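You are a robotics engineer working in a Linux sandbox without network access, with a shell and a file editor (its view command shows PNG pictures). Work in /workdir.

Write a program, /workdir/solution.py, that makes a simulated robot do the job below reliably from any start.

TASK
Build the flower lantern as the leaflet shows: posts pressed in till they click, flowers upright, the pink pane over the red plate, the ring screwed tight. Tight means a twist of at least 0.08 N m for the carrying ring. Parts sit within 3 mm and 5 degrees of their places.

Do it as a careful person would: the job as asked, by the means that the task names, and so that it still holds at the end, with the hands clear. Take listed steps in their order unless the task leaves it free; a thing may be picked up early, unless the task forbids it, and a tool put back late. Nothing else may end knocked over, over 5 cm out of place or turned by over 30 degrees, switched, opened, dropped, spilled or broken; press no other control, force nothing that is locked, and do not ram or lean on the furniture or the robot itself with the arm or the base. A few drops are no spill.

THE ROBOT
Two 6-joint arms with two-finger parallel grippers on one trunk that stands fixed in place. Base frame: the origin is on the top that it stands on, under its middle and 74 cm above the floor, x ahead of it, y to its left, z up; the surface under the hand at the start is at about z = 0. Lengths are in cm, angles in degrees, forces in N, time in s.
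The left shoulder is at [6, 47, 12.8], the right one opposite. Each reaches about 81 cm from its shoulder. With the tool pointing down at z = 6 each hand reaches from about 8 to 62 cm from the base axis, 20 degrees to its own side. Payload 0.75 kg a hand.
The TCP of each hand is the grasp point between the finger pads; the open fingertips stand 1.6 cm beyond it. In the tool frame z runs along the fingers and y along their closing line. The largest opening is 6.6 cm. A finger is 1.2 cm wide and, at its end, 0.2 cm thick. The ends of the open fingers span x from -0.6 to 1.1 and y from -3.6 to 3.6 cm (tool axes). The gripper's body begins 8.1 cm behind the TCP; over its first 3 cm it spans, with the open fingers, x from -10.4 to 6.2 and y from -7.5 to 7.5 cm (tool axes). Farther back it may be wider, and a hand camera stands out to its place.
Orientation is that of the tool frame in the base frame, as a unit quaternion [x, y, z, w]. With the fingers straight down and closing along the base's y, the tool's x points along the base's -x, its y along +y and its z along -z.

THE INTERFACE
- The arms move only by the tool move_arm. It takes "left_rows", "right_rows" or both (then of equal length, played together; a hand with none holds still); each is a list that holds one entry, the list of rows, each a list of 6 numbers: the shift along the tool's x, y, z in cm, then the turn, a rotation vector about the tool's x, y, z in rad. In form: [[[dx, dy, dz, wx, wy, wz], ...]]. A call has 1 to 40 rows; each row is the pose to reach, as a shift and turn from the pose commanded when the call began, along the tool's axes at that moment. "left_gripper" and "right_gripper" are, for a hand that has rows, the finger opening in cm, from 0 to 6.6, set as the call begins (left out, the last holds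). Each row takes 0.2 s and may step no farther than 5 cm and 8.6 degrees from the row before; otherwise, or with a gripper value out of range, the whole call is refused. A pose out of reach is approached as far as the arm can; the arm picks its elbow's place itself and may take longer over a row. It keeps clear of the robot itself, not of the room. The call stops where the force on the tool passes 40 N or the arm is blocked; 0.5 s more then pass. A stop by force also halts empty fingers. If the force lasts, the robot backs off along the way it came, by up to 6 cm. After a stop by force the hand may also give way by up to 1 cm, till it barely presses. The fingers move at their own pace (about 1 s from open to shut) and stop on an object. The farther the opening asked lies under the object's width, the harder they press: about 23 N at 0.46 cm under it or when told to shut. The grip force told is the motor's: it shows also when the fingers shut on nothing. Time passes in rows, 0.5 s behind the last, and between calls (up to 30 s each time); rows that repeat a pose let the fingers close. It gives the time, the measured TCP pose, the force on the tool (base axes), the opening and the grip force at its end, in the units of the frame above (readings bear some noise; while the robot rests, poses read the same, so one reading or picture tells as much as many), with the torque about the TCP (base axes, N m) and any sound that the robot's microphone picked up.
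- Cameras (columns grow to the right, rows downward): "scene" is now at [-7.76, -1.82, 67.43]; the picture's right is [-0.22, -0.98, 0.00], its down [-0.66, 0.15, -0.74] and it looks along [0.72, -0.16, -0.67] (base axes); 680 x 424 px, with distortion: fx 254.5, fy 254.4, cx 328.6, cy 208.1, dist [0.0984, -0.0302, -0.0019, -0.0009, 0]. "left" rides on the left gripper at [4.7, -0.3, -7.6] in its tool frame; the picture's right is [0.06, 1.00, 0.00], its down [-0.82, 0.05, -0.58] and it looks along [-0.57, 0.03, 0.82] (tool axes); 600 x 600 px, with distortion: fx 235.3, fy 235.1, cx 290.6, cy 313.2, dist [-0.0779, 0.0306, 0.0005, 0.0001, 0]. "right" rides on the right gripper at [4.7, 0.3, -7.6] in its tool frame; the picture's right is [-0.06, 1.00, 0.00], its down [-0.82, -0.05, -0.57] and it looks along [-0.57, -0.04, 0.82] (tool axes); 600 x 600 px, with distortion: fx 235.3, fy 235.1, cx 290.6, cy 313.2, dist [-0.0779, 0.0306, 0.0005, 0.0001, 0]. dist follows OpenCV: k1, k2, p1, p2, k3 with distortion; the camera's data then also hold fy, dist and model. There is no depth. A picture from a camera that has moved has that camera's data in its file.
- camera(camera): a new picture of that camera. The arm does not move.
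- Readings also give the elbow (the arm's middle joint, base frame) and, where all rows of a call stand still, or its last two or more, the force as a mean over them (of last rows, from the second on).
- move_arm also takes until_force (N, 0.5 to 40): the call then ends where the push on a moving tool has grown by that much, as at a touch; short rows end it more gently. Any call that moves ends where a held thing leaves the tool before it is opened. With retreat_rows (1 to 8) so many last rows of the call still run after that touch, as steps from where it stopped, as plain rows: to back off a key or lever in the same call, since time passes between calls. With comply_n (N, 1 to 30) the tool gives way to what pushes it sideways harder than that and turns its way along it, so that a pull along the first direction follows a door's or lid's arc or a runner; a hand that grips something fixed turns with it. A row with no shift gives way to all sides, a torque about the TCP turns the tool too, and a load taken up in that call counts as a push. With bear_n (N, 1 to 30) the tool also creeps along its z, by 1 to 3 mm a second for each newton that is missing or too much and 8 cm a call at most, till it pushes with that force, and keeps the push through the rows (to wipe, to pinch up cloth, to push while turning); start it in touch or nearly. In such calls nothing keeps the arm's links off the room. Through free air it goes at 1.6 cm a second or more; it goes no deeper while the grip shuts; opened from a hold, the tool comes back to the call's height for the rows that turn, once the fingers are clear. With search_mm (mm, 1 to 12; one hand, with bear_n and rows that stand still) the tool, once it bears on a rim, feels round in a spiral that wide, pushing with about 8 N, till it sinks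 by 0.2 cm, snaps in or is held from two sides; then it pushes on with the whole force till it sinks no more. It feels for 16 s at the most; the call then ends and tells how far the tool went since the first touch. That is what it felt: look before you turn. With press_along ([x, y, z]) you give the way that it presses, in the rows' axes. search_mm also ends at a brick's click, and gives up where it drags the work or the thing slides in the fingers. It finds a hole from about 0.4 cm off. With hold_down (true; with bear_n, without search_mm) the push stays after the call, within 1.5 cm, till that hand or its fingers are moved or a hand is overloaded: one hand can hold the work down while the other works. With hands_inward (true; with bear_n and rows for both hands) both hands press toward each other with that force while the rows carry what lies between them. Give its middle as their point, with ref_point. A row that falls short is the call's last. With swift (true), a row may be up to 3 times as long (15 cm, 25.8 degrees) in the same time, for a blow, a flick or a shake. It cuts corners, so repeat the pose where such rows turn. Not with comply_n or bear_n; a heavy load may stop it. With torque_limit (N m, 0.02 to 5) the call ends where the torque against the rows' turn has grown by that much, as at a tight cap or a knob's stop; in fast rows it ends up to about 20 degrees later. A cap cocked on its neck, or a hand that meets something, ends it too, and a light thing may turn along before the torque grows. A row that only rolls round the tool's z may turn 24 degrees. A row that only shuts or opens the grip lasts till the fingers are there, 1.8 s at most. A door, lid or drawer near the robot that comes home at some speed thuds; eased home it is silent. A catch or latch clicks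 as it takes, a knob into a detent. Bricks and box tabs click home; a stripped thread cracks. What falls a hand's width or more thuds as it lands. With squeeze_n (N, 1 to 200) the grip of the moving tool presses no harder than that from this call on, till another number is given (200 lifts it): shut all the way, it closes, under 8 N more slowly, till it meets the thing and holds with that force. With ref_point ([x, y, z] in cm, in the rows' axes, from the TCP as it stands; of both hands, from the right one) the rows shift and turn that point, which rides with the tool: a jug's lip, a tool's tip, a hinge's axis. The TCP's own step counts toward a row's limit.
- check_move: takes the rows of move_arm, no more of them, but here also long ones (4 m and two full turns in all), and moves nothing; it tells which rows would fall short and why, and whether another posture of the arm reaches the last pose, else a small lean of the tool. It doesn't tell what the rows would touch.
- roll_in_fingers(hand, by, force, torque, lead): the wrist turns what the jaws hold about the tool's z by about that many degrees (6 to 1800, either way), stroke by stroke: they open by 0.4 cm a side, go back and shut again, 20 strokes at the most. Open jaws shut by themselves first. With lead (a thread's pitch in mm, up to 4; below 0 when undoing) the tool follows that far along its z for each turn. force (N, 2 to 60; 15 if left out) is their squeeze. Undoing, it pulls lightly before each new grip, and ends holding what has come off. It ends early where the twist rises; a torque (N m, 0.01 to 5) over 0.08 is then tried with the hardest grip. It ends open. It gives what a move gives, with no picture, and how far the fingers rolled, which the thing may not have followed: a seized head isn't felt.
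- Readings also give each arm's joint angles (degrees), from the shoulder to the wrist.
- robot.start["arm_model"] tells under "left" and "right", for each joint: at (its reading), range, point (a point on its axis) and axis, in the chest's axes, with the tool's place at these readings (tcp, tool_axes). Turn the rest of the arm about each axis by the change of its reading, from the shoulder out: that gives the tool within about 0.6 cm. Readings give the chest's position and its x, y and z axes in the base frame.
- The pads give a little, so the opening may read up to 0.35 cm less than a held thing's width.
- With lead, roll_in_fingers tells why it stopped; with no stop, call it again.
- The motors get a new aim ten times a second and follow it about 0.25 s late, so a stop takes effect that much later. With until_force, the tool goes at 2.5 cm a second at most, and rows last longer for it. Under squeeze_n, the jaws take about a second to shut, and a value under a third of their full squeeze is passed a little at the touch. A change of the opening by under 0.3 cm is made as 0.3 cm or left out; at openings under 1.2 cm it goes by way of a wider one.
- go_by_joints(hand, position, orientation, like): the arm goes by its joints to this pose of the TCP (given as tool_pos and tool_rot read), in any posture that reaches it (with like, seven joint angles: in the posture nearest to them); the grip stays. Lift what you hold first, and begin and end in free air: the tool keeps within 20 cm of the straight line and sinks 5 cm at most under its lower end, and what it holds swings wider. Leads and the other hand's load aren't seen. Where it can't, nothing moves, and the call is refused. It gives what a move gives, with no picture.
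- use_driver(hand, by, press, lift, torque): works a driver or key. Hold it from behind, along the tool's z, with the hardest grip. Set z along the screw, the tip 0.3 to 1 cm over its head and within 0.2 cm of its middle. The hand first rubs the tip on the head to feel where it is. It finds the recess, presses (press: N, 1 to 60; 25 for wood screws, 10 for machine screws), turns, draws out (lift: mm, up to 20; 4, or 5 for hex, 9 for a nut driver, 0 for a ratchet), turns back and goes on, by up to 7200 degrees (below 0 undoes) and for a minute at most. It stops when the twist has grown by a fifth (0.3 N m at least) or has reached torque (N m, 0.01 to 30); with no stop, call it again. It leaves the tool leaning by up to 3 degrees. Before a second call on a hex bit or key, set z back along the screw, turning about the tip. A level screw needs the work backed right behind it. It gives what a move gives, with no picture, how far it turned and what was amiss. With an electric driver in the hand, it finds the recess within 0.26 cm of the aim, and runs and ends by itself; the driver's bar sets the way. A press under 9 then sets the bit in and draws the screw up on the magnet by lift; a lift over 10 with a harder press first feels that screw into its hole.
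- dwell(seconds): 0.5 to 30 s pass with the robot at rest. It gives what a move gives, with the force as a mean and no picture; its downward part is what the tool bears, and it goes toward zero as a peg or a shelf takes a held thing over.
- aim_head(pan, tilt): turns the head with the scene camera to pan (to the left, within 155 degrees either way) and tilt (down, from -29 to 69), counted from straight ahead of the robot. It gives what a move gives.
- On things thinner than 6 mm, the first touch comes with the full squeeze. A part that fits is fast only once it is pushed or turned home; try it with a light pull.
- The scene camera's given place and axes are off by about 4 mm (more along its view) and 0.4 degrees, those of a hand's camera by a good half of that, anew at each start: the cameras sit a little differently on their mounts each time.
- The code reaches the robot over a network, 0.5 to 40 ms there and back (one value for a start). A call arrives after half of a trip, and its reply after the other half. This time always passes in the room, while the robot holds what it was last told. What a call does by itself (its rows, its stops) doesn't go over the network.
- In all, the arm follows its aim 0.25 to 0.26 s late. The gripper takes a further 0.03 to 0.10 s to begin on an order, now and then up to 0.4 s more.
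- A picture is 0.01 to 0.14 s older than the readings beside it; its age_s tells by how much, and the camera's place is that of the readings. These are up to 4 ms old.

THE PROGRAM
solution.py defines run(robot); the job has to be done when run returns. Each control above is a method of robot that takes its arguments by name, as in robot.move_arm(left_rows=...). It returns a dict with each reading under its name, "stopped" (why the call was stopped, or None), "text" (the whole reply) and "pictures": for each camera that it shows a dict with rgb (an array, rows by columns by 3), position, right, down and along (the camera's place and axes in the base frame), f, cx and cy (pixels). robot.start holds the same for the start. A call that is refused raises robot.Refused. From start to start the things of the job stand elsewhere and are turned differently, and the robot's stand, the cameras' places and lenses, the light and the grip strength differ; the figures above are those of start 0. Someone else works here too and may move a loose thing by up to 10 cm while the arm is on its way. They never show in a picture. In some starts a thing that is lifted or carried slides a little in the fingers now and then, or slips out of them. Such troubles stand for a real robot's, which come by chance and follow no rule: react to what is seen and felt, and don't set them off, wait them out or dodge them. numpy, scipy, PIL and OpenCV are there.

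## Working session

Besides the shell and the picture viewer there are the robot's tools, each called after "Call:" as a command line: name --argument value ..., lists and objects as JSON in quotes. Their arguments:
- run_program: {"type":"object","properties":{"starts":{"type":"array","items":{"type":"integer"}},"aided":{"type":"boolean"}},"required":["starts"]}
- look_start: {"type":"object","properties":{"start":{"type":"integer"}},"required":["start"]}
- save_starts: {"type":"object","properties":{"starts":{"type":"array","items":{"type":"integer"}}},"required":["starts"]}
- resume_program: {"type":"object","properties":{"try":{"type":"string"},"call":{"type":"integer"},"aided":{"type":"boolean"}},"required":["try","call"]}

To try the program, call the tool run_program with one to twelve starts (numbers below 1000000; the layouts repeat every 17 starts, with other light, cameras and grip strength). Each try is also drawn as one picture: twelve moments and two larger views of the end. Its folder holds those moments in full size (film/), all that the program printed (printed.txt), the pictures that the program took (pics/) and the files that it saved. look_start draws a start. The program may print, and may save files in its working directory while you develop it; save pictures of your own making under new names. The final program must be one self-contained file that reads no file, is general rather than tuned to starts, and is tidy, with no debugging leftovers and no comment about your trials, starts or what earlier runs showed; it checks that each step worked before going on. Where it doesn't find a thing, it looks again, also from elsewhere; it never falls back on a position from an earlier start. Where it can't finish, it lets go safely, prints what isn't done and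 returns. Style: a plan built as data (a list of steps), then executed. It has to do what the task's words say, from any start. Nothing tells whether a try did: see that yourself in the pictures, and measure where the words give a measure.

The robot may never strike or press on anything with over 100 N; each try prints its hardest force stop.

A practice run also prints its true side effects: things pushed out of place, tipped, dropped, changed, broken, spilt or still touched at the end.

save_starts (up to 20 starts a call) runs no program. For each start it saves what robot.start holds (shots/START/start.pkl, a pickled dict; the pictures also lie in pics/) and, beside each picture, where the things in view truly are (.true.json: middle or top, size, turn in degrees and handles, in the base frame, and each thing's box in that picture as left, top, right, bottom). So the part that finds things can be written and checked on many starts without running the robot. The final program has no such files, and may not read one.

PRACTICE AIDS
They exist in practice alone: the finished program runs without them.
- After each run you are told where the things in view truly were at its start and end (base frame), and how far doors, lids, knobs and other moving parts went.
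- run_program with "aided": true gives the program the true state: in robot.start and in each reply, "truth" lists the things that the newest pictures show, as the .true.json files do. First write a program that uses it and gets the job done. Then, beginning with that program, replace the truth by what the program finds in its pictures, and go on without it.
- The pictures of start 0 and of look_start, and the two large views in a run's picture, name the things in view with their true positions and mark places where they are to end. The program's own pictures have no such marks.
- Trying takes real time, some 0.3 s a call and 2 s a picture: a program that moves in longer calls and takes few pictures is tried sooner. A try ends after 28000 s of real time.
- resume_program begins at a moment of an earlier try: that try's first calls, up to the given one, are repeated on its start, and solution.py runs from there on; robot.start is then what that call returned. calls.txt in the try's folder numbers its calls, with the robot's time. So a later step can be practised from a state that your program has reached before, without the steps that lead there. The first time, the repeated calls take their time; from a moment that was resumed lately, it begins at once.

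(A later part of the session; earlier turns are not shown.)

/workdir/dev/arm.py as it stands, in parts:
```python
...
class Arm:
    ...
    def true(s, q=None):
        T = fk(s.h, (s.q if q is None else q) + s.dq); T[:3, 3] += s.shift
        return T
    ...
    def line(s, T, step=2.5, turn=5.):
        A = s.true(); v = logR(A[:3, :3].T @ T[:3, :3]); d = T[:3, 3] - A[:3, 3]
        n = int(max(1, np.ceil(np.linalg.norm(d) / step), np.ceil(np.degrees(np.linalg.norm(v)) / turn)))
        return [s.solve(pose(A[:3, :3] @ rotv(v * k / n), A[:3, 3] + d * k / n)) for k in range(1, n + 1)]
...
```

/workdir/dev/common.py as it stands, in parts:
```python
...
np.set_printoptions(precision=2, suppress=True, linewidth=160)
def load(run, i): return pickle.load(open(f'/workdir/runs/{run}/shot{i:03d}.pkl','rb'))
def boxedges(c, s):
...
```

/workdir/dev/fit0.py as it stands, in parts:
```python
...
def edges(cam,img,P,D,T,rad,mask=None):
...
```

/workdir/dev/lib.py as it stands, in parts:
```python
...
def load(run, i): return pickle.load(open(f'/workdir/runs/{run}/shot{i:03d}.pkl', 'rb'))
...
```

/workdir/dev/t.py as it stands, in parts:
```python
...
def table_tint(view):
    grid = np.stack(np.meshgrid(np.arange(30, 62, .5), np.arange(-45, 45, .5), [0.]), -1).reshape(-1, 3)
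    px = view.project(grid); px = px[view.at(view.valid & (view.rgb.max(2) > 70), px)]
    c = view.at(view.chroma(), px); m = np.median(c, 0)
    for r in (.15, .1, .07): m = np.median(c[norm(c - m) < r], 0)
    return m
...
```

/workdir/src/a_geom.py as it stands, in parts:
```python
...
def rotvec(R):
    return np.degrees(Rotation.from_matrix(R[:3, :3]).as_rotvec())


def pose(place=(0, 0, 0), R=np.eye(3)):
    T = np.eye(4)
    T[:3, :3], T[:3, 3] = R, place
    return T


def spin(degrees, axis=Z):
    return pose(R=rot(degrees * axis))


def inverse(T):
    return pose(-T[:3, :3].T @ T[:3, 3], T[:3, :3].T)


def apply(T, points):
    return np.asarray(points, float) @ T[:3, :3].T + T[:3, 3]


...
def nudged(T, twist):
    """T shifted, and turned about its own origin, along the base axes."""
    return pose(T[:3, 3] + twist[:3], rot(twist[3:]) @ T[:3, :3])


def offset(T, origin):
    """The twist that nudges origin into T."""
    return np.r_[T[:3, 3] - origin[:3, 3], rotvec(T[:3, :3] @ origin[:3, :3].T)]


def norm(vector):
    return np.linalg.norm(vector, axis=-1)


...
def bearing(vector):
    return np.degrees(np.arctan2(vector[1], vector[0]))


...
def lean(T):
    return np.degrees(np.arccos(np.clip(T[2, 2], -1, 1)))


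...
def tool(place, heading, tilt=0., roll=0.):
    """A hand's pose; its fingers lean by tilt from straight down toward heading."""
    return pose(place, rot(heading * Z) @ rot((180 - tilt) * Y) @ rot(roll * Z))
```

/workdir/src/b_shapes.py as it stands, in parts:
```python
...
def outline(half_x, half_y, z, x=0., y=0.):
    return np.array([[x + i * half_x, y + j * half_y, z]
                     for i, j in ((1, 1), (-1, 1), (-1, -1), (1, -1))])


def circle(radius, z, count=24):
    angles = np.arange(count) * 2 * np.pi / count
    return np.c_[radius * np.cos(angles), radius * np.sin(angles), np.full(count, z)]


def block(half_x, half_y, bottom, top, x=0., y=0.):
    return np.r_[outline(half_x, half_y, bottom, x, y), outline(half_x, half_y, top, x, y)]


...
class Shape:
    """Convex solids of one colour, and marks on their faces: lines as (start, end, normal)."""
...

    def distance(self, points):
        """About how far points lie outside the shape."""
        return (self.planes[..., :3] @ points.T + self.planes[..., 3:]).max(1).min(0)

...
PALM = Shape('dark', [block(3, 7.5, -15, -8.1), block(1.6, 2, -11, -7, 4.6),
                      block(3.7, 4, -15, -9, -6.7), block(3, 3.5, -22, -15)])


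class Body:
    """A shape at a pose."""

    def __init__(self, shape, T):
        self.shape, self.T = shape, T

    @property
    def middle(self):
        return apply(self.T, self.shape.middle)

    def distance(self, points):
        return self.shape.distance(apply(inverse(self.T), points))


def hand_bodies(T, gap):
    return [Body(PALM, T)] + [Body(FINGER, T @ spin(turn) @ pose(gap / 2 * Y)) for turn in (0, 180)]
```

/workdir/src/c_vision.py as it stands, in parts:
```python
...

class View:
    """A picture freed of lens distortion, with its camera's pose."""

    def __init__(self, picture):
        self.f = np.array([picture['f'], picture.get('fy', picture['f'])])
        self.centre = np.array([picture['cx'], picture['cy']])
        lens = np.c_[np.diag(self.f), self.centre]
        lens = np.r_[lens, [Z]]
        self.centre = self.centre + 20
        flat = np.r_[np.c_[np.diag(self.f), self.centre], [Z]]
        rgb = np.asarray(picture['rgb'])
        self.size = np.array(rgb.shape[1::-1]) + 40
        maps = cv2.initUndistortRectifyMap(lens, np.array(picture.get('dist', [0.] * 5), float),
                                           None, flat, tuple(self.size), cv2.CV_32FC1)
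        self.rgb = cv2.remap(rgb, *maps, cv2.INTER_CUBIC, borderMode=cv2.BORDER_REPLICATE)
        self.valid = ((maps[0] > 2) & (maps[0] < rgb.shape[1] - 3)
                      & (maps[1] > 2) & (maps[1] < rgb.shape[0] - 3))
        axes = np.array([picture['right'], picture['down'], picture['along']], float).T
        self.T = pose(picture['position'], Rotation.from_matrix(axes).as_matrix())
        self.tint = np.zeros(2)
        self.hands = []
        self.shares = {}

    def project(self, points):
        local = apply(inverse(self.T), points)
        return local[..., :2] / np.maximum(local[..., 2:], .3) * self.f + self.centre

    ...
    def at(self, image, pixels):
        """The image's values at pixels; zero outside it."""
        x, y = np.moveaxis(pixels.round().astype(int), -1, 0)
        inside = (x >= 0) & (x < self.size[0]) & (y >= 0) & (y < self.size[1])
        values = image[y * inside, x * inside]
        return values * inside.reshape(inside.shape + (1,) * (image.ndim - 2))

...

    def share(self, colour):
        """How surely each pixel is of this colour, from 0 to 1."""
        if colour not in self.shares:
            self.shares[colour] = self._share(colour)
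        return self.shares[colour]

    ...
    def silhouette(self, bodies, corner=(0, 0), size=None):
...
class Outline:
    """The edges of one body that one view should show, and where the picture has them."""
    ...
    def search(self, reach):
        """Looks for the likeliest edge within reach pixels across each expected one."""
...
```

```bash
cd /workdir; cat > src/e_arm.py <<'E'
# -------------------------------------------------------------------------------------- arms

SHOULDERS = {'left': np.array([6., 47., 12.8]), 'right': np.array([6., -47., 12.8])}
UPPER_ARM, FOREARM, HAND = np.array([6., 0., 30.]), 30., 20.
LOWEST, HIGHEST = np.array([-150, -95, 28, -160, 12, -165]), np.array([150, 66, 165, 160, 119, 165])
SAG = np.array([0, -1., -.45, 0, 0, 0])         # command less joint angle, without friction
PLAY = np.array([.12, .8, .3, .15, .1, .15])    # what friction adds to that while a joint moves
WAIST, SHOULDER, ELBOW = np.eye(6)[:3]
OPEN = 6.6


class Trouble(Exception):
    """A step did not go as it should."""


def require(condition, otherwise):
    if not condition:
        raise Trouble(otherwise)


def links(side, q):
    """The poses of the upper arm, the forearm and the tool at these joint angles."""
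    upper = pose(SHOULDERS[side], rot(q[0] * Z) @ rot(q[1] * Y))
    fore = upper @ pose(UPPER_ARM, rot(q[2] * Y))
    wrist = fore @ pose(FOREARM * Z, rot(q[3] * Z) @ rot(q[4] * Y) @ rot(q[5] * Z))
    return upper, fore, wrist @ pose(HAND * Z)


def joints(side, T):
    """The joint angles for a tool pose, elbow up; the arm is stretched if it falls short."""
    wrist = T[:3, 3] - HAND * T[:3, 2] - SHOULDERS[side]
    upper, crook = norm(UPPER_ARM), np.arctan2(UPPER_ARM[0], UPPER_ARM[2])
    bend = np.arccos(np.clip((wrist @ wrist - upper ** 2 - FOREARM ** 2) / (2 * upper * FOREARM), -1, 1))
    rise = (np.arctan2(norm(wrist[:2]), wrist[2])
            - np.arctan2(FOREARM * np.sin(bend), upper + FOREARM * np.cos(bend)))
    M = (rot(bearing(wrist) * Z) @ rot(np.degrees(rise + bend) * Y)).T @ T[:3, :3]
    return np.r_[bearing(wrist), np.degrees([
        rise - crook, bend + crook, np.arctan2(M[1, 2], M[0, 2]),
        np.arccos(np.clip(M[2, 2], -1, 1)), np.arctan2(M[2, 1], -M[2, 0])])]


def read_pose(reply, side):
    return pose(reply[side + '_tool_pos'], Rotation.from_quat(reply[side + '_tool_rot']).as_matrix())


def between(a, b, step):
    """Even steps from a, which is left out, to b."""
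    count = max(1, int(np.ceil(np.max(abs(b - a) / step))))
    return [a + (b - a) * (k + 1) / count for k in range(count)]


class Arm:
    """Knows where its hand truly is, and moves it in spite of the soft joints.

    q holds the joint angles as read and command those last ordered.  error is what the
    calibration finds: an offset for each joint, a shift of the arm, and a twist of the camera
    on its mount.  load is the body in the fingers, and grip its pose in the tool frame.
    """

    def __init__(self, robot, side):
        self.robot, self.side = robot, side
        self.mount = inverse(read_pose(robot.start, side)) @ camera_pose(robot.start['pictures'][side])
        self.error = np.zeros(15)
        self.load = self.grip = None
        self.note(robot.start)
        self.command = self.q + SAG

    def note(self, reply):
        self.reply = reply
        self.gap = reply[self.side + '_finger_gap']
        self.rest_at(read_pose(reply, self.side))

    def rest_at(self, reading):
        self.q = joints(self.side, reading)
        if self.load:
            self.load.T = self.T @ self.grip

    def frames(self, q):
        return [pose(self.error[6:9]) @ T for T in links(self.side, q + self.error[:6])]

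    @property
    def T(self):
        return self.frames(self.q)[2]

    def camera(self, q):
        return self.frames(q)[2] @ self.mount @ pose(self.error[9:12], rot(self.error[12:]))

    def solve(self, T):
        return joints(self.side, pose(-self.error[6:9]) @ T) - self.error[:6]

    def strain(self, T):
        """Zero for a pose well within reach, 1 at its limit, and infinite beyond."""
        q = self.solve(T)
        room = np.min(np.minimum(q - LOWEST, HIGHEST - q) / [20, 10, 30, 30, 15, 30])
        return max(0., 1 - room) if room > 0 else np.inf

    def bodies(self, q, gap):
        upper, fore, hand = self.frames(q)
        return hand_bodies(hand, gap) + [Body(LIMB, upper @ pose(3 * X)), Body(LIMB, fore)]

    def hold(self, body):
        self.load, self.grip = body, inverse(self.T) @ body.T

    def send(self, commands, **options):
        """Runs through joint commands, in rows that are short enough."""
        path = [self.command]
        for command in commands:
            step = offset(links(self.side, command)[2], links(self.side, path[-1])[2])
            count = int(max(norm(step[:3]) / 4, norm(step[3:]) / 7)) + 1
            path += list(np.linspace(path[-1], command, count + 1)[1:])
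        for first in range(1, len(path), 40):
            part = path[first:first + 40]
            origin = inverse(links(self.side, self.command)[2])
            steps = [origin @ links(self.side, command)[2] for command in part]
            rows = [np.r_[T[:3, 3], np.radians(rotvec(T))].tolist() for T in steps]
            self.note(self.robot.move_arm(**{self.side + '_rows': [rows]}, **options))
            self.command = self.q.copy() if self.reply['stopped'] else part[-1]
            if self.load and self.gap < .1:
                self.load = None
                raise Trouble('the part has slipped from the fingers')
            require(not self.reply['stopped'], f'the {self.side} arm was stopped: {self.reply["stopped"]}')

    def follow(self, path, free=True, **options):
        """Runs through joint angles, leading each joint by its friction."""
        start = last = self.q
        lead = np.clip(self.command - SAG - start, -PLAY, PLAY)
        commands, run = [], np.zeros(6)
        for q in path:
            lead = np.where(abs(q - last) > .02, PLAY * np.sign(q - last), lead)
            run = np.where(run * (q - last) < 0, 0, run) + q - last
            commands.append(q + SAG + lead)
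            last = q
        self.send(commands, **options)
        if free:
            self.command = np.where(abs(run) > 1.5, self.q + SAG + lead, self.command)

    def slide(self, T, step=1.5, **options):
        """Moves the hand along a straight line."""
        origin = self.T
        twists = between(np.zeros(6), offset(T, origin), np.repeat([step, 3 * step], 3))
        self.follow([self.solve(nudged(origin, twist)) for twist in twists], **options)

    def settle(self, T, within=.15):
        """Slides to a pose in free air, and makes up for what the hand falls short."""
        for _ in range(4):
            self.slide(T)
            if norm(self.T[:3, 3] - T[:3, 3]) < within:
                break

    def fingers(self, opening, squeeze=200):
        if opening:
            self.load = None
        self.send([self.command], **{self.side + '_gripper': opening, 'squeeze_n': squeeze})


E
python - <<'E'
import re
p='/workdir/src/b_shapes.py'; s=open(p).read()
s=s.replace("""                      block(3.7, 4, -15, -9, -6.7), block(3, 3.5, -22, -15)])
""","""                      block(3.7, 4, -15, -9, -6.7), block(3, 3.5, -22, -15)])
LIMB = Shape('dark', [block(3, 3, 0, 30)])
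""")
s=s.replace("""    def distance(self, points):
        return self.shape.distance(apply(inverse(self.T), points))
""","""    @property
    def points(self):
        return apply(self.T, self.shape.edges[::2, :3])

    def distance(self, points):
        return self.shape.distance(apply(inverse(self.T), points))

    def gap(self, other, enough=3.):
        \"\"\"About how far two bodies are apart, or enough if they are farther.\"\"\"
        if min(a.distance(b.middle[None])[0] - b.shape.radius
               for a, b in ((self, other), (other, self))) > enough:
            return enough
        return min(enough, self.distance(other.points).min(), other.distance(self.points).min())
""").replace("if min(a.distance(b.middle","if max(a.distance(b.middle")
open(p,'w').write(s)
p='/workdir/src/c_vision.py'; s=open(p).read()
s=s.replace("""        axes = np.array([picture['right'], picture['down'], picture['along']], float).T
        self.T = pose(picture['position'], Rotation.from_matrix(axes).as_matrix())
""","""        self.T = camera_pose(picture)
""")
s=s.replace("""class View:
""","""def camera_pose(picture):
    axes = np.array([picture['right'], picture['down'], picture['along']], float).T
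    return pose(picture['position'], Rotation.from_matrix(axes).as_matrix())


class View:
""")
s=s.replace("""    def share(self, colour):
""","""    def table_tint(self):
        \"\"\"The commonest chroma where the table top should be.\"\"\"
        pixels = self.project(grid(*TABLE, .5).reshape(-1, 3))
        chroma = self.at(self.chroma(), pixels[self.at(self.valid & (self.rgb.max(2) > 70), pixels)])
        tint = np.median(chroma, 0)
        for spread in (.15, .1, .07):
            tint = np.median(chroma[norm(chroma - tint) < spread], 0)
        return tint

    def share(self, colour):
""")
s=s.replace("""def camera_pose""","""TABLE = (26, -56), (68, 56)     # the corners of the part of the table that the hands can work on


def grid(low, high, step):
    return np.stack(np.meshgrid(*map(np.arange, low, high, (step, step)), [0.], indexing='ij'), -1)[:, :, 0]


def camera_pose""").replace("}\n\n\nTABLE","}\nTABLE")
open(p,'w').write(s)
E
python - <<'E'
exec(open('/workdir/dev/lib.py').read())
import json
for k in range(17):
    tr = {}
    for c in ('scene','left','right'):
        for t in json.load(open(f'/workdir/shots/{k}/pics/000_{c}.true.json'))['things']: tr[t['name']+str(t['centre'])]=t
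    g=lambda n:[(t['centre'][:2],t['yaw'],t['tilt']) for t in tr.values() if n in t['name']]
    print(k,'light',g('votive'),'ring',g('ring'),'leaf',g('leaflet'),'pb',g('post rack'),'nb',g('pane rack'),'roof',g('roof'))
E
```

```text
0 light [] ring [([39.6, 33.3], 86.0, 0)] leaf [([17.5, -8.7], 90.0, 0)] pb [([47.1, -35.3], 86.0, 0)] nb [([45.2, 26.0], 86.0, 0)] roof [([49.1, -38.2], 85.0, 0)]
1 light [([34.9, 32.1], 145.0, 0)] ring [([41.1, 30.5], 95.0, 0)] leaf [([19.0, -5.2], 89.0, 0)] pb [([46.2, -33.0], 90.0, 0)] nb [([47.7, 24.1], 95.0, 0)] roof [([50.7, -38.2], 64.0, 0)]
2 light [([50.6, 36.3], 19.0, 0)] ring [([40.8, 31.9], 88.0, 0)] leaf [([18.3, -8.8], 92.0, 0)] pb [([46.0, -32.7], 89.0, 0)] nb [([46.6, 24.7], 88.0, 0)] roof [([48.1, -30.9], -22.0, 0)]
3 light [([51.0, 6.2], 46.0, 0)] ring [([41.0, 33.3], 106.0, 100)] leaf [([19.4, -7.8], 96.0, 0)] pb [([48.7, -34.1], 92.0, 0)] nb [] roof [([50.8, -36.6], -173.0, 0)]
4 light [([57.9, 17.6], -86.0, 0)] ring [([44.1, 33.5], -60.0, 101)] leaf [([15.9, 0.2], 90.0, 0)] pb [([47.2, -35.4], 79.0, 0)] nb [([44.3, 26.4], 91.0, 0)] roof [([49.5, -35.1], -126.0, 0)]
5 light [([31.4, 35.4], 44.0, 20)] ring [([43.9, 34.3], -151.0, 101)] leaf [([17.8, -2.9], 90.0, 0)] pb [([46.5, -34.0], 90.0, 0)] nb [([47.5, 25.1], 92.0, 0)] roof [([51.5, -35.9], -46.0, 0)]
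6 light [([60.8, -1.7], 91.0, 0)] ring [([41.4, 32.0], 14.0, 101)] leaf [([16.2, -8.0], 90.0, 0)] pb [([47.4, -34.5], 82.0, 0)] nb [([44.3, 23.8], 102.0, 0)] roof [([49.4, -36.7], 61.0, 0)]
7 light [([46.8, 45.3], 129.0, 0)] ring [([51.0, 31.5], -114.0, 101)] leaf [([18.3, -2.3], 85.0, 0)] pb [([46.8, -33.0], 87.0, 0)] nb [] roof [([52.5, -29.8], -180.0, 0)]
8 light [([44.4, 6.1], 8.0, 0)] ring [([38.8, 35.4], 93.0, 101)] leaf [([16.4, -5.4], 87.0, 0)] pb [([47.7, -34.6], 88.0, 0)] nb [([46.7, 26.5], 97.0, 0)] roof [([51.2, -32.2], -85.0, 0)]
9 light [([31.5, 1.4], 178.0, 0)] ring [([48.3, 33.2], -23.0, 101)] leaf [([16.8, -8.1], 91.0, 0)] pb [([46.1, -33.3], 92.0, 0)] nb [([46.5, 24.0], 90.0, 0)] roof [([50.0, -39.0], 25.0, 0)]
10 light [([31.8, 25.0], 71.0, 28)] ring [([40.4, 31.4], 97.0, 0)] leaf [([18.3, -5.2], 86.0, 0)] pb [([46.2, -34.7], 88.0, 0)] nb [([47.2, 25.3], 97.0, 0)] roof [([52.1, -29.3], 66.0, 0)]
11 light [([61.0, 16.3], 16.0, 23)] ring [([42.0, 33.4], -33.0, 101)] leaf [([17.0, -6.9], 93.0, 0)] pb [([48.0, -33.6], 86.0, 0)] nb [([44.9, 25.0], 94.0, 0)] roof [([51.8, -29.8], 118.0, 0)]
12 light [([33.7, 40.5], -109.0, 0)] ring [([47.9, 31.0], 94.0, 101)] leaf [([16.9, -8.8], 89.0, 0)] pb [([46.5, -35.1], 83.0, 0)] nb [([46.8, 24.0], 94.0, 0)] roof [([51.5, -37.5], 108.0, 0)]
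13 light [([36.8, 5.2], 87.0, 0)] ring [([50.3, 33.8], 144.0, 101)] leaf [([19.8, -10.4], 86.0, 0)] pb [([49.2, -32.8], 88.0, 0)] nb [([45.5, 25.1], 88.0, 0)] roof [([51.0, -28.9], 14.0, 0)]
14 light [([44.6, 42.5], -89.0, 0)] ring [([42.9, 33.5], -154.0, 101)] leaf [([19.0, 0.2], 93.0, 0)] pb [([46.8, -35.6], 81.0, 0)] nb [([46.5, 24.0], 90.0, 0)] roof [([49.7, -34.1], -106.0, 0)]
15 light [([36.0, 31.6], 76.0, 0)] ring [([44.4, 31.7], -140.0, 101)] leaf [([18.1, -1.4], 88.0, 0)] pb [([46.0, -32.5], 89.0, 0)] nb [([46.7, 23.4], 93.0, 0)] roof [([51.4, -28.7], 179.0, 0)]
16 light [([61.7, -7.2], -110.0, 0)] ring [([44.5, 31.7], 146.0, 101)] leaf [([17.2, -0.7], 87.0, 0)] pb [([47.2, -33.7], 86.0, 0)] nb [([47.8, 24.4], 89.0, 0)] roof [([52.2, -34.1], 86.0, 0)]
```

```bash
cd /workdir; cat > src/d_seek.py <<'E'
class Matcher:
    """Rates poses of a shape by how well its silhouette covers its colour in some views."""

    def __init__(self, views, shape, scene):
        self.views, self.shape, self.votes = views, shape, []
        for view in views:
            known = [body for body in scene if body.shape.colour == shape.colour
                     or (body.shape is not BASE and shape is not BASE and body.T[2, 3] < 20
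                         and body.shape.radius > shape.radius)]
            hidden = cv2.dilate(view.silhouette(view.hands + known), np.ones((3, 3), np.uint8))
            self.votes.append((2 * view.share(shape.colour) - 1) * view.valid * (1 - hidden))

    def _patches(self, T):
        body = Body(self.shape, T)
        for view, votes in zip(self.views, self.votes):
            pixels = view.project(apply(T, self.shape.corners))
            low = np.clip(pixels.min(0) - 8, 0, view.size).astype(int)
            high = np.clip(pixels.max(0) + 8, 0, view.size).astype(int)
            if (high > low).all():
                yield (view.silhouette([body], low, high - low), votes[low[1]:high[1], low[0]:high[0]],
                       norm(body.middle - view.T[:3, 3]))

    def score(self, T):
        return sum(float((mask * votes).sum()) * distance for mask, votes, distance in self._patches(T))

    def overlap(self, T):
        """Silhouette and colour in common, as a share of both together."""
        common, union = 0., 0.
        for mask, votes, distance in self._patches(T):
            around = cv2.dilate(mask, np.ones((13, 13), np.uint8))
            common += distance * (mask * (votes > 0)).sum()
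            union += distance * ((around * (votes > 0)).sum() + (mask * (votes < 0)).sum())
        return common / max(union, 1000)

    def climb(self, T, steps, rounds=4):
        """Improves T by shifts and turns about the shape's middle, halving them each round."""
        twists = np.diag(steps)[np.flatnonzero(steps)]
        best = self.score(T)
        for scale in .5 ** np.arange(rounds):
            for _ in range(8):
                before = best
                for twist in np.r_[twists, -twists] * scale:
                    trial = nudged(T @ pose(self.shape.middle), twist) @ pose(-self.shape.middle)
                    score = self.score(trial)
                    if score > best:
                        T, best = trial, score
                if best == before:
                    break
        return T

    def spots(self, rest, low, high, count):
        """The places between low and high where the shape, posed like rest, most likely is."""
        places = grid(low, high, min(1., self.shape.radius / 5, 2 * np.ptp(self.shape.corners, axis=0).min()))
        inner = self.shape.middle + .7 * (self.shape.edges[:, :3] - self.shape.middle)
        inner = apply(rest, inner[np.linspace(0, len(inner) - 1, 40).astype(int)])
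        merit = sum(view.at(votes, view.project(places[:, :, None] + inner)).clip(-.4).mean(2)
                    for view, votes in zip(self.views, self.votes))
        merit = cv2.GaussianBlur(merit, (0, 0), 1)
        peaks = merit == cv2.dilate(merit, np.ones((7, 7), np.uint8))
        return places[peaks][np.argsort(-merit[peaks])[:count]]


def seek(views, shape, rests, low, high, scene=(), count=4):
    """Likely poses of a shape on the table, best first, each with its overlap.

    rests are the ways it may lie, with its middle over the origin.
    """
    matcher = Matcher(views, shape, scene)
    steps = np.array([.8, .8, 0, 0, 0, 12.])
    found = []
    for spot in matcher.spots(rests[0], low, high, count):
        starts = sorted((pose(spot) @ rest for rest in rests), key=matcher.score)[-3:]
        T = max((matcher.climb(start, steps, 2) for start in starts), key=matcher.score)
        T = matcher.climb(T, steps / 4, 2)
        if (T[:2, 3] > np.subtract(low, 2)).all() and (T[:2, 3] < np.add(high, 2)).all():
            found.append((matcher.overlap(T), T))
    return sorted(found, key=lambda item: -item[0])


E
cat > src/f_bench.py <<'E'
# ------------------------------------------------------------------------------------- bench

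LEAFLET = Body(Shape('none', [np.r_[outline(12.5, 28, 0, 17.5, -5), outline(5, 28, 27, 10, -5)]]), pose())
LOOSE = np.array([2., 2., 1., 4., 4., 10.])     # the doubt in a pose that is only roughly known
STATIONS = (0, 20, 0), (-35, 35, 50), (-30, 50, -40), (0, 50, 0), (30, 50, 40), (35, 35, -50)
ARM_DOUBT = np.array([1, 1, 1, 3, 3, 3, .7, .7, .7, .3, .3, .3, .25, .25, .25])


class Bench:
    """The robot, and what it knows of the things on the table."""

    def __init__(self, robot):
        self.robot = robot
        self.arms = self.left, self.right = Arm(robot, 'left'), Arm(robot, 'right')
        self.tints = {name: View(picture).table_tint() for name, picture in robot.start['pictures'].items()}
        self.head = camera_pose(robot.start['pictures']['scene'])
        self.things = []
        self.floor = 15.        # the hands keep above this until the table has been surveyed

    def other(self, arm):
        return self.right if arm is self.left else self.left

    def look(self, arm=None):
        """A view from this arm's camera, or from the head."""
        name = arm.side if arm else 'scene'
        view = View(self.robot.camera(camera=name)['pictures'][name])
        if arm:
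            arm.rest_at(view.T @ inverse(arm.mount))
        view.T = arm.camera(arm.q) if arm else self.head
        view.tint = self.tints[name]
        for each in self.arms:
            view.hands += each.bodies(each.q, each.gap)[slice(1, 3) if each is arm else slice(None)]
        return view

    def clearance(self, arm, q, gap=None, spare=()):
        """How near the arm and its load come to anything but the spare bodies, up to 3 cm."""
        own = arm.bodies(q, arm.gap if gap is None else gap)
        if arm.load:
            own.append(Body(arm.load.shape, own[0].T @ arm.grip))
        other = self.other(arm)
        scene = [body for body in self.things + [LEAFLET] if body is not arm.load and body not in spare]
        scene += other.bodies(other.q, other.gap)
        lowest = min(apply(body.T, body.shape.corners)[:, 2].min() for body in own)
        return min(lowest - self.floor, *(a.gap(b) for a in own for b in scene))

    def travel(self, arm, T):
        """Takes a hand to a pose by its joints, over whatever is in the way."""
        start, goal = arm.q, arm.solve(T)
        margin = min(2., self.clearance(arm, start), self.clearance(arm, goal)) - .3
        for lift in (0, 5, 10, 15, 22, 30, 40):
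            stops = start, start - lift * SHOULDER, goal - lift * SHOULDER, goal
            path = [q for a, b in zip(stops, stops[1:]) if abs(a - b).max() > .01
                    for q in between(a, b, [3, 3, 4, 6, 6, 7])]
            if all(self.clearance(arm, q) > margin for q in path):
                return arm.follow(path)
        raise Trouble(f'the {arm.side} arm has no free way')

    def park(self, arm):
        out = np.sign(SHOULDERS[arm.side][1])
        self.travel(arm, tool((42, 40 * out, 25), -35 * out))

    def vantage(self, arm, target, turn, tilt, roll=0., height=21.):
        """A free pose that points at target, turned from the arm's own bearing by turn."""
        heading = bearing(target - SHOULDERS[arm.side]) + turn
        for angle in sorted(range(0, 65, 5), key=lambda angle: abs(angle - tilt)):
            T = tool(target, heading, angle, roll) @ pose(-height / np.cos(np.radians(angle)) * Z)
            if arm.strain(T) < .8 and self.clearance(arm, arm.solve(T)) > 2:
                return T
        raise Trouble(f'the {arm.side} hand has no place to look from')

    def refit(self, views, body, slack=LOOSE):
        """Corrects a body's pose from views, and tells how well they bear it out."""
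        others = [thing for thing in self.things if thing is not body]
        body.T = Matcher(views, body.shape, others).climb(body.T, slack * [.4, .4, .4, 0, 0, .4], 3)
        return fit(views, [body], others, {body: slack})[0]

    def spot_base(self):
        """The base as the head sees it."""
        view = self.look()
        found = seek([view], BASE, [spin(turn) for turn in range(0, 90, 15)], (30, -30), (62, 25))
        require(found and found[0][0] > .6, 'the base is not in sight')
        base = Body(BASE, found[0][1])
        fit([view], [base], [], {base: LOOSE * [1, 1, .01, .01, .01, 1]}, (4, 3, 2, 2))
        return base, view

    def calibrate(self):
        """Finds the errors of both arms and of the head from pictures of the base."""
        for arm in self.arms:
            self.park(arm)
        base, _ = self.spot_base()
        first, sights = base.T, []
        for arm in self.arms:
            for station in STATIONS:
                self.travel(arm, self.vantage(arm, apply(base.T, BASE_TOP * Z), *station))
                view, seen = self.look(arm), Body(BASE, base.T)
                if self.refit([view], seen) > .5:
                    edges = Outline(view, seen, [])
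                    edges.search(2)
                    edges.weight *= edges.seen & (abs(edges.errors()[1]) < 1.2)
                    sights.append((arm, arm.q, edges))
                    misfit = self.adjust(sights, base, first)
            self.park(arm)
            require(sum(sight[0] is arm for sight in sights) > 3, 'the base is not seen by the hand')
        again, view = self.spot_base()
        require(norm(again.T[:3, 3] - first[:3, 3]) < .4 and misfit < 1.5, 'the base has been moved')
        fit([view], [base], [], {view: np.full(6, .5)})
        self.head, self.base = view.T, base
        self.things.append(base)

    def adjust(self, sights, base, first):
        """Fits the arms' errors and the base's place to all sights; gives the misfit in pixels."""
        def residuals(x):
            self.left.error, self.right.error = x[:30].reshape(2, 15) * ARM_DOUBT
            base.T = nudged(first, np.r_[x[30:32], 0, 0, 0, 2 * x[32]])
            errors = []
            for arm, q, edges in sights:
                edges.view.T, edges.body = arm.camera(q), base
                errors.append(edges.errors()[1] * np.sqrt(edges.weight))
            return np.concatenate(errors + [x])

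        errors = residuals(least_squares(residuals, np.zeros(33), max_nfev=8).x)
        return np.sqrt(np.mean(errors[:-33] ** 2))


E
cat > dev/hooks.py <<'E'

# ---- dev hooks
import pickle, time, sys, traceback, os
np.set_printoptions(precision=2, suppress=True, linewidth=200)
class Proxy:
    def __init__(s, robot): s.__dict__.update(r=robot, n=0, shots=0, start=robot.start, Refused=robot.Refused, last=robot.start, truth=robot.start.get('truth', []))
    def __getattr__(s, k):
        f = getattr(s.r, k)
        def call(**kw):
            r = f(**kw); s.n += 1; s.last = r
            if k == 'camera': s.truth = r.get('truth', [])
            if r.get('stopped'): print('   [%d] STOP' % s.n, r['stopped'])
            extra = {a: b for a, b in r.items() if 'sound' in a or 'heard' in a}
            if extra: print('   [%d]' % s.n, extra)
            return r
        return call
def _names():
    d = {id(v): ('g', k) for k, v in globals().items() if isinstance(v, (type, Shape, Body)) and not k.startswith('_') and (not isinstance(v, type) or v.__module__ == Shape.__module__)}
    d.update({id(v): ('p', k) for k, v in PANES.items()}); return d
def dump(obj, name):
    names = _names()
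    class P(pickle.Pickler):
        def persistent_id(s, o): return ('r', 0) if isinstance(o, Proxy) else names.get(id(o))
    with open(name, 'wb') as f: P(f).dump(obj)
def undump(name, robot=None):
    class U(pickle.Unpickler):
        def persistent_load(s, p): return robot if p[0] == 'r' else PANES[p[1]] if p[0] == 'p' else globals()[p[1]]
    return U(open(name, 'rb')).load()
_look = Bench.look
def _saving_look(self, arm=None):
    v = _look(self, arm); r = self.robot; name = arm.side if arm else 'scene'
    v.number = r.shots
    dump(dict(pic=r.last['pictures'][name], cam=name, T=v.T, tint=v.tint, hands=v.hands, truth=r.truth, call=r.n, things=self.things,
              arms={a.side: dict(q=a.q, error=a.error, gap=a.gap, mount=a.mount, T=a.T, load=a.load) for a in self.arms}), 'shot%03d.pkl' % r.shots)
    r.shots += 1
    return v
Bench.look = _saving_look
def true_of(truth, body):
    key = {BASE: 'base', POST: 'corner post', ROOF: 'roof', RING: 'ring', LIGHT: 'votive'}.get(body.shape, body.shape.colour + ' flower')
    c = [t for t in truth if key in t['name']]
    return min(c, key=lambda t: norm(np.array(t['centre']) - body.middle)) if c else None
def tell(bench, body, tag=''):
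    t = true_of(bench.robot.truth, body)
    s = '%s %s %s yaw %.1f lean %.1f' % (tag, body.shape.colour, body.T[:3, 3], bearing(body.T[:3, 0]), lean(body.T))
    if t: s += ' | true c %s yaw %s tilt %s foot %s dxy %s' % (t['centre'], t['yaw'], t['tilt'], t['foot_top_z'], (body.middle - t['centre'])[:2])
    print(s)
def checkpoint(bench, tag):
    dump((bench, bench.robot.n, bench.robot.shots), 'state_%s.pkl' % tag)
    print('== %s call %d clock %.0f real %.0f cpu %.0f' % (tag, bench.robot.n, bench.robot.last['clock'], time.time() - _t0, time.process_time()))
_t0 = time.time()
def resume(robot, run, tag):
    p = Proxy(robot); bench, p.n, p.shots = undump('/workdir/runs/%s/state_%s.pkl' % (run, tag), p); return bench
E
cat > dev/x1.py <<'E'
def run(robot):
    b = Bench(Proxy(robot))
    _adj = b.adjust
    def adjust(*a):
        m = _adj(*a); print('misfit %.2f' % m, b.robot.shots - 1, b.left.error, b.right.error); return m
    b.adjust = adjust
    b.calibrate(); del b.adjust
    tell(b, b.base); checkpoint(b, 'cal')
    for arm in b.arms:
        out = np.sign(SHOULDERS[arm.side][1])
        b.look(arm)
        for T in (tool((34, 14 * out, 25), 10 * out), tool((52, 22 * out, 22), -25 * out), tool((30, 32 * out, 24), -10 * out)):
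            b.travel(arm, T); print(arm.strain(T), offset(arm.T, T)); b.look(arm)
        b.park(arm)
    checkpoint(b, 'views')
E
cat > mk.sh <<'E'
#!/bin/bash
cd /workdir; cat src/[a-z]_*.py dev/hooks.py "$@" > solution.py; python -m py_compile solution.py
E
chmod +x mk.sh; ./mk.sh dev/x1.py
```

```text
(no output)
```

Call:
run_program --starts '[0,10,7]' --aided true

```text
start 0: the program crashed; ended at 6 s after 3 calls; force stops 0; side effects: none; picture: runs/017_start0/film.png
truly, at the start (base frame, cm): lantern base middle [42.7, -1.8, 1.2], turned 169.0 degrees; blue flower pane middle [41.5, 21.2, 6.5], turned 86.0 degrees; yellow flower pane middle [54.3, 20.4, 6.5], turned 86.0 degrees; green flower pane middle [35.1, 21.6, 6.5], turned 86.0 degrees; pink flower pane middle [47.9, 20.8, 6.5], turned 86.0 degrees; lantern roof middle [49.1, -38.2, 4.3], turned 85.0 degrees; grooved corner post middle [37.5, -43.0, 7.5], turned 86.0 degrees; grooved corner post middle [37.9, -37.4, 7.5], turned 86.0 degrees; grooved corner post middle [38.4, -31.9, 7.5], turned 86.0 degrees; grooved corner post middle [38.8, -26.3, 7.5], turned 86.0 degrees; carrying ring middle [39.6, 33.3, 3.1], turned 86.0 degrees; post rack board middle [47.1, -35.3, 1.2], turned 86.0 degrees; flower lantern leaflet middle [17.5, -8.7, 13.3], turned 90.0 degrees; pane rack board middle [45.2, 26.0, 1.4], turned 86.0 degrees
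truly, at the end (base frame, cm): lantern base middle [42.7, -1.8, 1.2], turned 169.0 degrees; blue flower pane middle [41.5, 21.2, 6.5], turned 86.0 degrees; yellow flower pane middle [54.3, 20.4, 6.5], turned 86.0 degrees; green flower pane middle [35.1, 21.6, 6.5], turned 86.0 degrees; pink flower pane middle [47.9, 20.8, 6.5], turned 86.0 degrees; lantern roof middle [49.1, -38.2, 4.3], turned 85.0 degrees; grooved corner post middle [37.5, -43.0, 7.5], turned 86.0 degrees; grooved corner post middle [37.9, -37.4, 7.5], turned 86.0 degrees; grooved corner post middle [38.4, -31.9, 7.5], turned 86.0 degrees; grooved corner post middle [38.8, -26.3, 7.5], turned 86.0 degrees; carrying ring middle [39.6, 33.3, 3.1], turned 86.0 degrees; post rack board middle [47.1, -35.3, 1.2], turned 86.0 degrees; pane rack board middle [45.2, 26.0, 1.4], turned 86.0 degrees; flower lantern leaflet middle [17.5, -8.7, 13.3], turned 90.0 degrees
Traceback (most recent call last):
  File "solution.py", line 862, in run
    b.calibrate(); del b.adjust
    ~~~~~~~~~~~^^
  File "solution.py", line 773, in calibrate
    self.travel(arm, self.vantage(arm, apply(base.T, BASE_TOP * Z), *station))
                     ~~~~~~~~~~~~^^^^^^^^^^^^^^^^^^^^^^^^^^^^^^^^^^^^^^^^^^^^
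  File "solution.py", line 748, in vantage
    raise Trouble(f'the {arm.side} hand has no place to look from')
<run_path>.Trouble: the left hand has no place to look from

start 10: the program crashed; ended at 7 s after 3 calls; force stops 0; side effects: none; picture: runs/017_start10/film.png
truly, at the start (base frame, cm): lantern base middle [49.6, -2.1, 1.2], turned -115.0 degrees; flameless votive light middle [31.8, 25.0, 3.0], turned 71.0 degrees; blue flower pane middle [44.5, 19.9, 6.5], turned 97.0 degrees; yellow flower pane middle [57.2, 21.4, 6.5], turned 97.0 degrees; green flower pane middle [38.1, 19.1, 6.5], turned 97.0 degrees; pink flower pane middle [50.8, 20.7, 6.5], turned 97.0 degrees; lantern roof middle [52.1, -29.3, 4.3], turned 66.0 degrees; grooved corner post middle [36.8, -42.7, 7.5], turned 88.0 degrees; grooved corner post middle [37.1, -37.2, 7.5], turned 88.0 degrees; grooved corner post middle [37.3, -31.6, 7.5], turned 88.0 degrees; grooved corner post middle [37.5, -26.0, 7.5], turned 88.0 degrees; carrying ring middle [40.4, 31.4, 3.1], turned 97.0 degrees; flower lantern leaflet middle [18.3, -5.2, 13.3], turned 86.0 degrees; pane rack board middle [47.2, 25.3, 1.4], turned 97.0 degrees; post rack board middle [46.2, -34.7, 1.2], turned 88.0 degrees
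truly, at the end (base frame, cm): lantern base middle [49.6, -2.1, 1.2], turned -115.0 degrees; flameless votive light middle [31.8, 25.0, 3.0], turned 71.0 degrees; blue flower pane middle [44.5, 19.9, 6.5], turned 97.0 degrees; yellow flower pane middle [57.2, 21.4, 6.5], turned 97.0 degrees; green flower pane middle [38.1, 19.1, 6.5], turned 97.0 degrees; pink flower pane middle [50.8, 20.7, 6.5], turned 97.0 degrees; lantern roof middle [52.1, -29.3, 4.3], turned 66.0 degrees; grooved corner post middle [36.8, -42.7, 7.5], turned 88.0 degrees; grooved corner post middle [37.1, -37.2, 7.5], turned 88.0 degrees; grooved corner post middle [37.3, -31.6, 7.5], turned 88.0 degrees; grooved corner post middle [37.5, -26.0, 7.5], turned 88.0 degrees; carrying ring middle [40.4, 31.4, 3.1], turned 97.0 degrees; post rack board middle [46.2, -34.7, 1.2], turned 88.0 degrees; pane rack board middle [47.2, 25.3, 1.4], turned 97.0 degrees; flower lantern leaflet middle [18.3, -5.2, 13.3], turned 86.0 degrees
Traceback (most recent call last):
  File "solution.py", line 862, in run
    b.calibrate(); del b.adjust
    ~~~~~~~~~~~^^
  File "solution.py", line 773, in calibrate
    self.travel(arm, self.vantage(arm, apply(base.T, BASE_TOP * Z), *station))
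                     ~~~~~~~~~~~~^^^^^^^^^^^^^^^^^^^^^^^^^^^^^^^^^^^^^^^^^^^^
  File "solution.py", line 748, in vantage
    raise Trouble(f'the {arm.side} hand has no place to look from')
<run_path>.Trouble: the left hand has no place to look from

start 7: the program crashed; ended at 7 s after 3 calls; force stops 0; side effects: none; picture: runs/017_start7/film.png
truly, at the start (base frame, cm): lantern base middle [49.9, -3.7, 1.2], turned -155.0 degrees; flameless votive light middle [46.8, 45.3, 2.5], turned 129.0 degrees; blue flower pane middle [43.1, 19.0, 6.5], turned 90.0 degrees; yellow flower pane middle [55.9, 19.0, 6.5], turned 90.0 degrees; green flower pane middle [36.7, 19.0, 6.5], turned 90.0 degrees; pink flower pane middle [49.5, 19.0, 6.5], turned 90.0 degrees; lantern roof middle [52.5, -29.8, 4.3], turned -180.0 degrees; grooved corner post middle [37.3, -40.9, 7.5], turned 87.0 degrees; grooved corner post middle [37.6, -35.3, 7.5], turned 87.0 degrees; grooved corner post middle [38.0, -29.7, 7.5], turned 87.0 degrees; grooved corner post middle [38.3, -24.1, 7.5], turned 87.0 degrees; carrying ring middle [51.0, 31.5, 1.5], turned -114.0 degrees; flower lantern leaflet middle [18.3, -2.3, 13.3], turned 85.0 degrees; post rack board middle [46.8, -33.0, 1.2], turned 87.0 degrees
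truly, at the end (base frame, cm): lantern base middle [49.9, -3.7, 1.2], turned -155.0 degrees; flameless votive light middle [46.8, 45.3, 2.5], turned 129.0 degrees; blue flower pane middle [43.1, 19.0, 6.5], turned 90.0 degrees; yellow flower pane middle [55.9, 19.0, 6.5], turned 90.0 degrees; green flower pane middle [36.7, 19.0, 6.5], turned 90.0 degrees; pink flower pane middle [49.5, 19.0, 6.5], turned 90.0 degrees; lantern roof middle [52.5, -29.8, 4.3], turned -180.0 degrees; grooved corner post middle [37.3, -40.9, 7.5], turned 87.0 degrees; grooved corner post middle [37.6, -35.3, 7.5], turned 87.0 degrees; grooved corner post middle [38.0, -29.7, 7.5], turned 87.0 degrees; grooved corner post middle [38.3, -24.1, 7.5], turned 87.0 degrees; carrying ring middle [51.0, 31.5, 1.5], turned -114.0 degrees; post rack board middle [46.8, -33.0, 1.2], turned 87.0 degrees; pane rack board middle [46.5, 24.0, 1.4], turned 90.0 degrees
Traceback (most recent call last):
  File "solution.py", line 862, in run
    b.calibrate(); del b.adjust
    ~~~~~~~~~~~^^
  File "solution.py", line 773, in calibrate
    self.travel(arm, self.vantage(arm, apply(base.T, BASE_TOP * Z), *station))
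                     ~~~~~~~~~~~~^^^^^^^^^^^^^^^^^^^^^^^^^^^^^^^^^^^^^^^^^^^^
  File "solution.py", line 748, in vantage
    raise Trouble(f'the {arm.side} hand has no place to look from')
<run_path>.Trouble: the left hand has no place to look from
```

```bash
cd /workdir; python - <<'E'
p='/workdir/src/f_bench.py'; s=open(p).read()
s=s.replace("""        lowest = min(apply(body.T, body.shape.corners)[:, 2].min() for body in own)
""","""        lowest = min(apply(body.T, body.shape.corners)[:, 2].min() for body in own if body.shape is not LIMB)
""")
open(p,'w').write(s)
E
cat > dev/lib.py <<'E'
import os, pickle, glob, time, sys, json
for _f in sorted(glob.glob('/workdir/src/[a-z]_*.py')) + ['/workdir/dev/hooks.py']: exec(compile(open(_f).read(), _f, 'exec'))
def load(run, i):
    s = undump(f'/workdir/runs/{run}/shot{i:03d}.pkl'); v = View(s['pic']); v.T, v.tint, v.hands, v.s = s['T'], s['tint'], s['hands'], s
    return v
def overlay(view, bodies, scene=(), crop=None, sc=2, reach=3, hands=False):
    img = cv2.resize(view.rgb[..., ::-1].copy(), None, fx=sc, fy=sc, interpolation=cv2.INTER_CUBIC)
    pts = []
    for b in bodies:
        o = Outline(view, b, list(scene) + list(bodies)); o.search(reach)
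        if not len(o.local): continue
        P, e, _ = o.errors(); uv = view.project(P); pts.append(uv)
        for p, ee, s, bo in zip(uv, e, o.seen, o.border):
            col = (0, 0, 255) if not s or abs(ee) > 1.2 else (0, 255, 0) if bo else (255, 128, 0)
            cv2.circle(img, tuple((((p + .5) * sc - .5) * 8).astype(int)), 6, col, -1, cv2.LINE_AA, 3)
    if hands:
        m = cv2.resize(view.silhouette(view.hands), None, fx=sc, fy=sc, interpolation=cv2.INTER_NEAREST)
        cv2.drawContours(img, cv2.findContours(m, cv2.RETR_LIST, cv2.CHAIN_APPROX_NONE)[0], -1, (255, 0, 255), 1)
    if isinstance(crop, str) and pts:
        p = np.vstack(pts); crop = np.r_[np.maximum(p.min(0) - 15, 0), p.max(0) + 15].astype(int)
    if crop is not None and not isinstance(crop, str): img = img[int(crop[1] * sc):int(crop[3] * sc), int(crop[0] * sc):int(crop[2] * sc)]
    return img
def sheet(ims, cols, out='/workdir/v/a.png', cell=None):
    if cell: ims = [cv2.resize(i, None, fx=min(cell[0] / i.shape[1], cell[1] / i.shape[0]), fy=min(cell[0] / i.shape[1], cell[1] / i.shape[0]), interpolation=cv2.INTER_AREA) for i in ims]
    H = max(i.shape[0] for i in ims); W = max(i.shape[1] for i in ims)
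    ims = [cv2.copyMakeBorder(i, 0, H - i.shape[0], 0, W - i.shape[1], 0) for i in ims]
    while len(ims) % cols: ims.append(ims[0] * 0)
    cv2.imwrite(out, np.vstack([np.hstack(ims[j:j + cols]) for j in range(0, len(ims), cols)]))
def truebody(t):
    n = t['name']; c = np.array(t['centre'])
    sh = BASE if 'base' in n else POST if 'corner post' in n else ROOF if 'roof' in n else RING if 'ring' in n else LIGHT if 'votive' in n else PANES.get(n.split()[0])
    if sh is None: return None
    return Body(sh, pose((c[0], c[1], t['foot_top_z'][0]), rot(t['yaw'] * Z)))
def truths(k):
    tr = {}
    for c in ('scene', 'left', 'right'):
        for t in json.load(open(f'/workdir/shots/{k}/pics/000_{c}.true.json'))['things']: tr[t['name'] + str(t['centre'])] = t
    return list(tr.values())
class Fake:
    "kinematic robot without pictures"
    Refused = Exception
    def __init__(s, k):
        s.start = pickle.load(open(f'/workdir/shots/{k}/start.pkl', 'rb')); s.n = s.rows = 0
        s.T = {h: read_pose(s.start, h) for h in ('left', 'right')}; s.gap = dict(left=6.6, right=6.6); s.c = {h: links(h, joints(h, T) + SAG)[2] for h, T in s.T.items()}
    def reply(s):
        r = dict(stopped=None); s.n += 1
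        for h, T in s.T.items(): r.update({h + '_tool_pos': T[:3, 3], h + '_tool_rot': Rotation.from_matrix(T[:3, :3]).as_quat(), h + '_finger_gap': s.gap[h]})
        return r
    def move_arm(s, **kw):
        for h in s.T:
            if h + '_rows' in kw:
                rows = np.array(kw[h + '_rows'][0]); s.rows += len(rows); q0 = joints(h, s.T[h]); last = np.eye(4)
                for row in rows:
                    D = pose(row[:3], rot(np.degrees(row[3:]))); o = offset(D, last); last = D; assert norm(o[:3]) <= 5 and norm(o[3:]) <= 8.6
                    c = joints(h, s.c[h] @ D) - SAG; q0 = np.clip(q0, c - PLAY, c + PLAY)
                s.c[h] = s.c[h] @ D; s.T[h] = links(h, q0)[2]
            if h + '_gripper' in kw: s.gap[h] = max(kw[h + '_gripper'], .4)
        return s.reply()
E
cat > dev/t.py <<'E'
exec(open('/workdir/dev/lib.py').read())
for k in range(17):
    r = Fake(k); b = Bench(r); base = [truebody(t) for t in truths(k) if 'base' in t['name']][0]; t0 = time.time()
    for a in b.arms: b.park(a)
    out = []
    for a in b.arms:
        for st in STATIONS:
            try: T = b.vantage(a, apply(base.T, BASE_TOP * Z), *st); b.travel(a, T); out.append(int(round(180 - lean(T))))
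            except Trouble as e: out.append(str(e)[-12:])
        b.park(a)
    print(k, out, r.n, r.rows, round(time.time() - t0, 1))
E
python dev/t.py
```

```text
0 [20, 35, 50, 45, 30, 35, 20, 30, 30, 45, 50, 35] 16 250 1.1
1 [20, 35, 50, 45, 35, 35, 20, 30, 30, 45, 50, 35] 16 250 1.3
2 [20, 35, 50, 45, 30, 30, 20, 30, 30, 40, 50, 35] 16 248 1.3
3 [25, 35, 50, 50, 35, 35, 20, 35, 35, 45, 50, 35] 16 242 1.4
4 [20, 35, 50, 45, 30, 30, 20, 30, 30, 40, 50, 35] 16 252 1.1
5 [20, 35, 50, 45, 30, 30, 20, 30, 25, 40, 50, 35] 16 255 1.6
6 [25, 35, 50, 50, 35, 35, 20, 35, 35, 45, 50, 35] 16 246 1.3
7 [25, 35, 50, 50, 40, 35, 20, 35, 40, 50, 50, 35] 16 268 1.0
8 [20, 35, 50, 45, 35, 35, 20, 30, 30, 40, 50, 35] 16 247 1.1
9 [25, 35, 50, 50, 40, 35, 20, 35, 40, 50, 50, 35] 16 262 1.2
10 [20, 35, 50, 50, 40, 35, 25, 35, 40, 50, 50, 35] 16 270 1.1
11 [20, 35, 50, 50, 35, 35, 20, 35, 35, 45, 50, 35] 16 254 1.6
12 [30, 35, 50, 50, 40, 35, 20, 35, 40, 50, 50, 35] 16 270 1.2
13 [20, 35, 50, 50, 40, 35, 25, 35, 40, 50, 50, 35] 16 267 1.5
14 [20, 35, 50, 45, 30, 30, 20, 30, 30, 40, 50, 35] 16 253 1.3
15 [25, 35, 50, 50, 40, 35, 20, 35, 40, 50, 50, 35] 16 270 1.3
16 [20, 35, 50, 45, 30, 35, 20, 35, 30, 45, 50, 35] 16 253 1.5
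```

```bash
cd /workdir; ./mk.sh dev/x1.py
```

```text
(no output)
```

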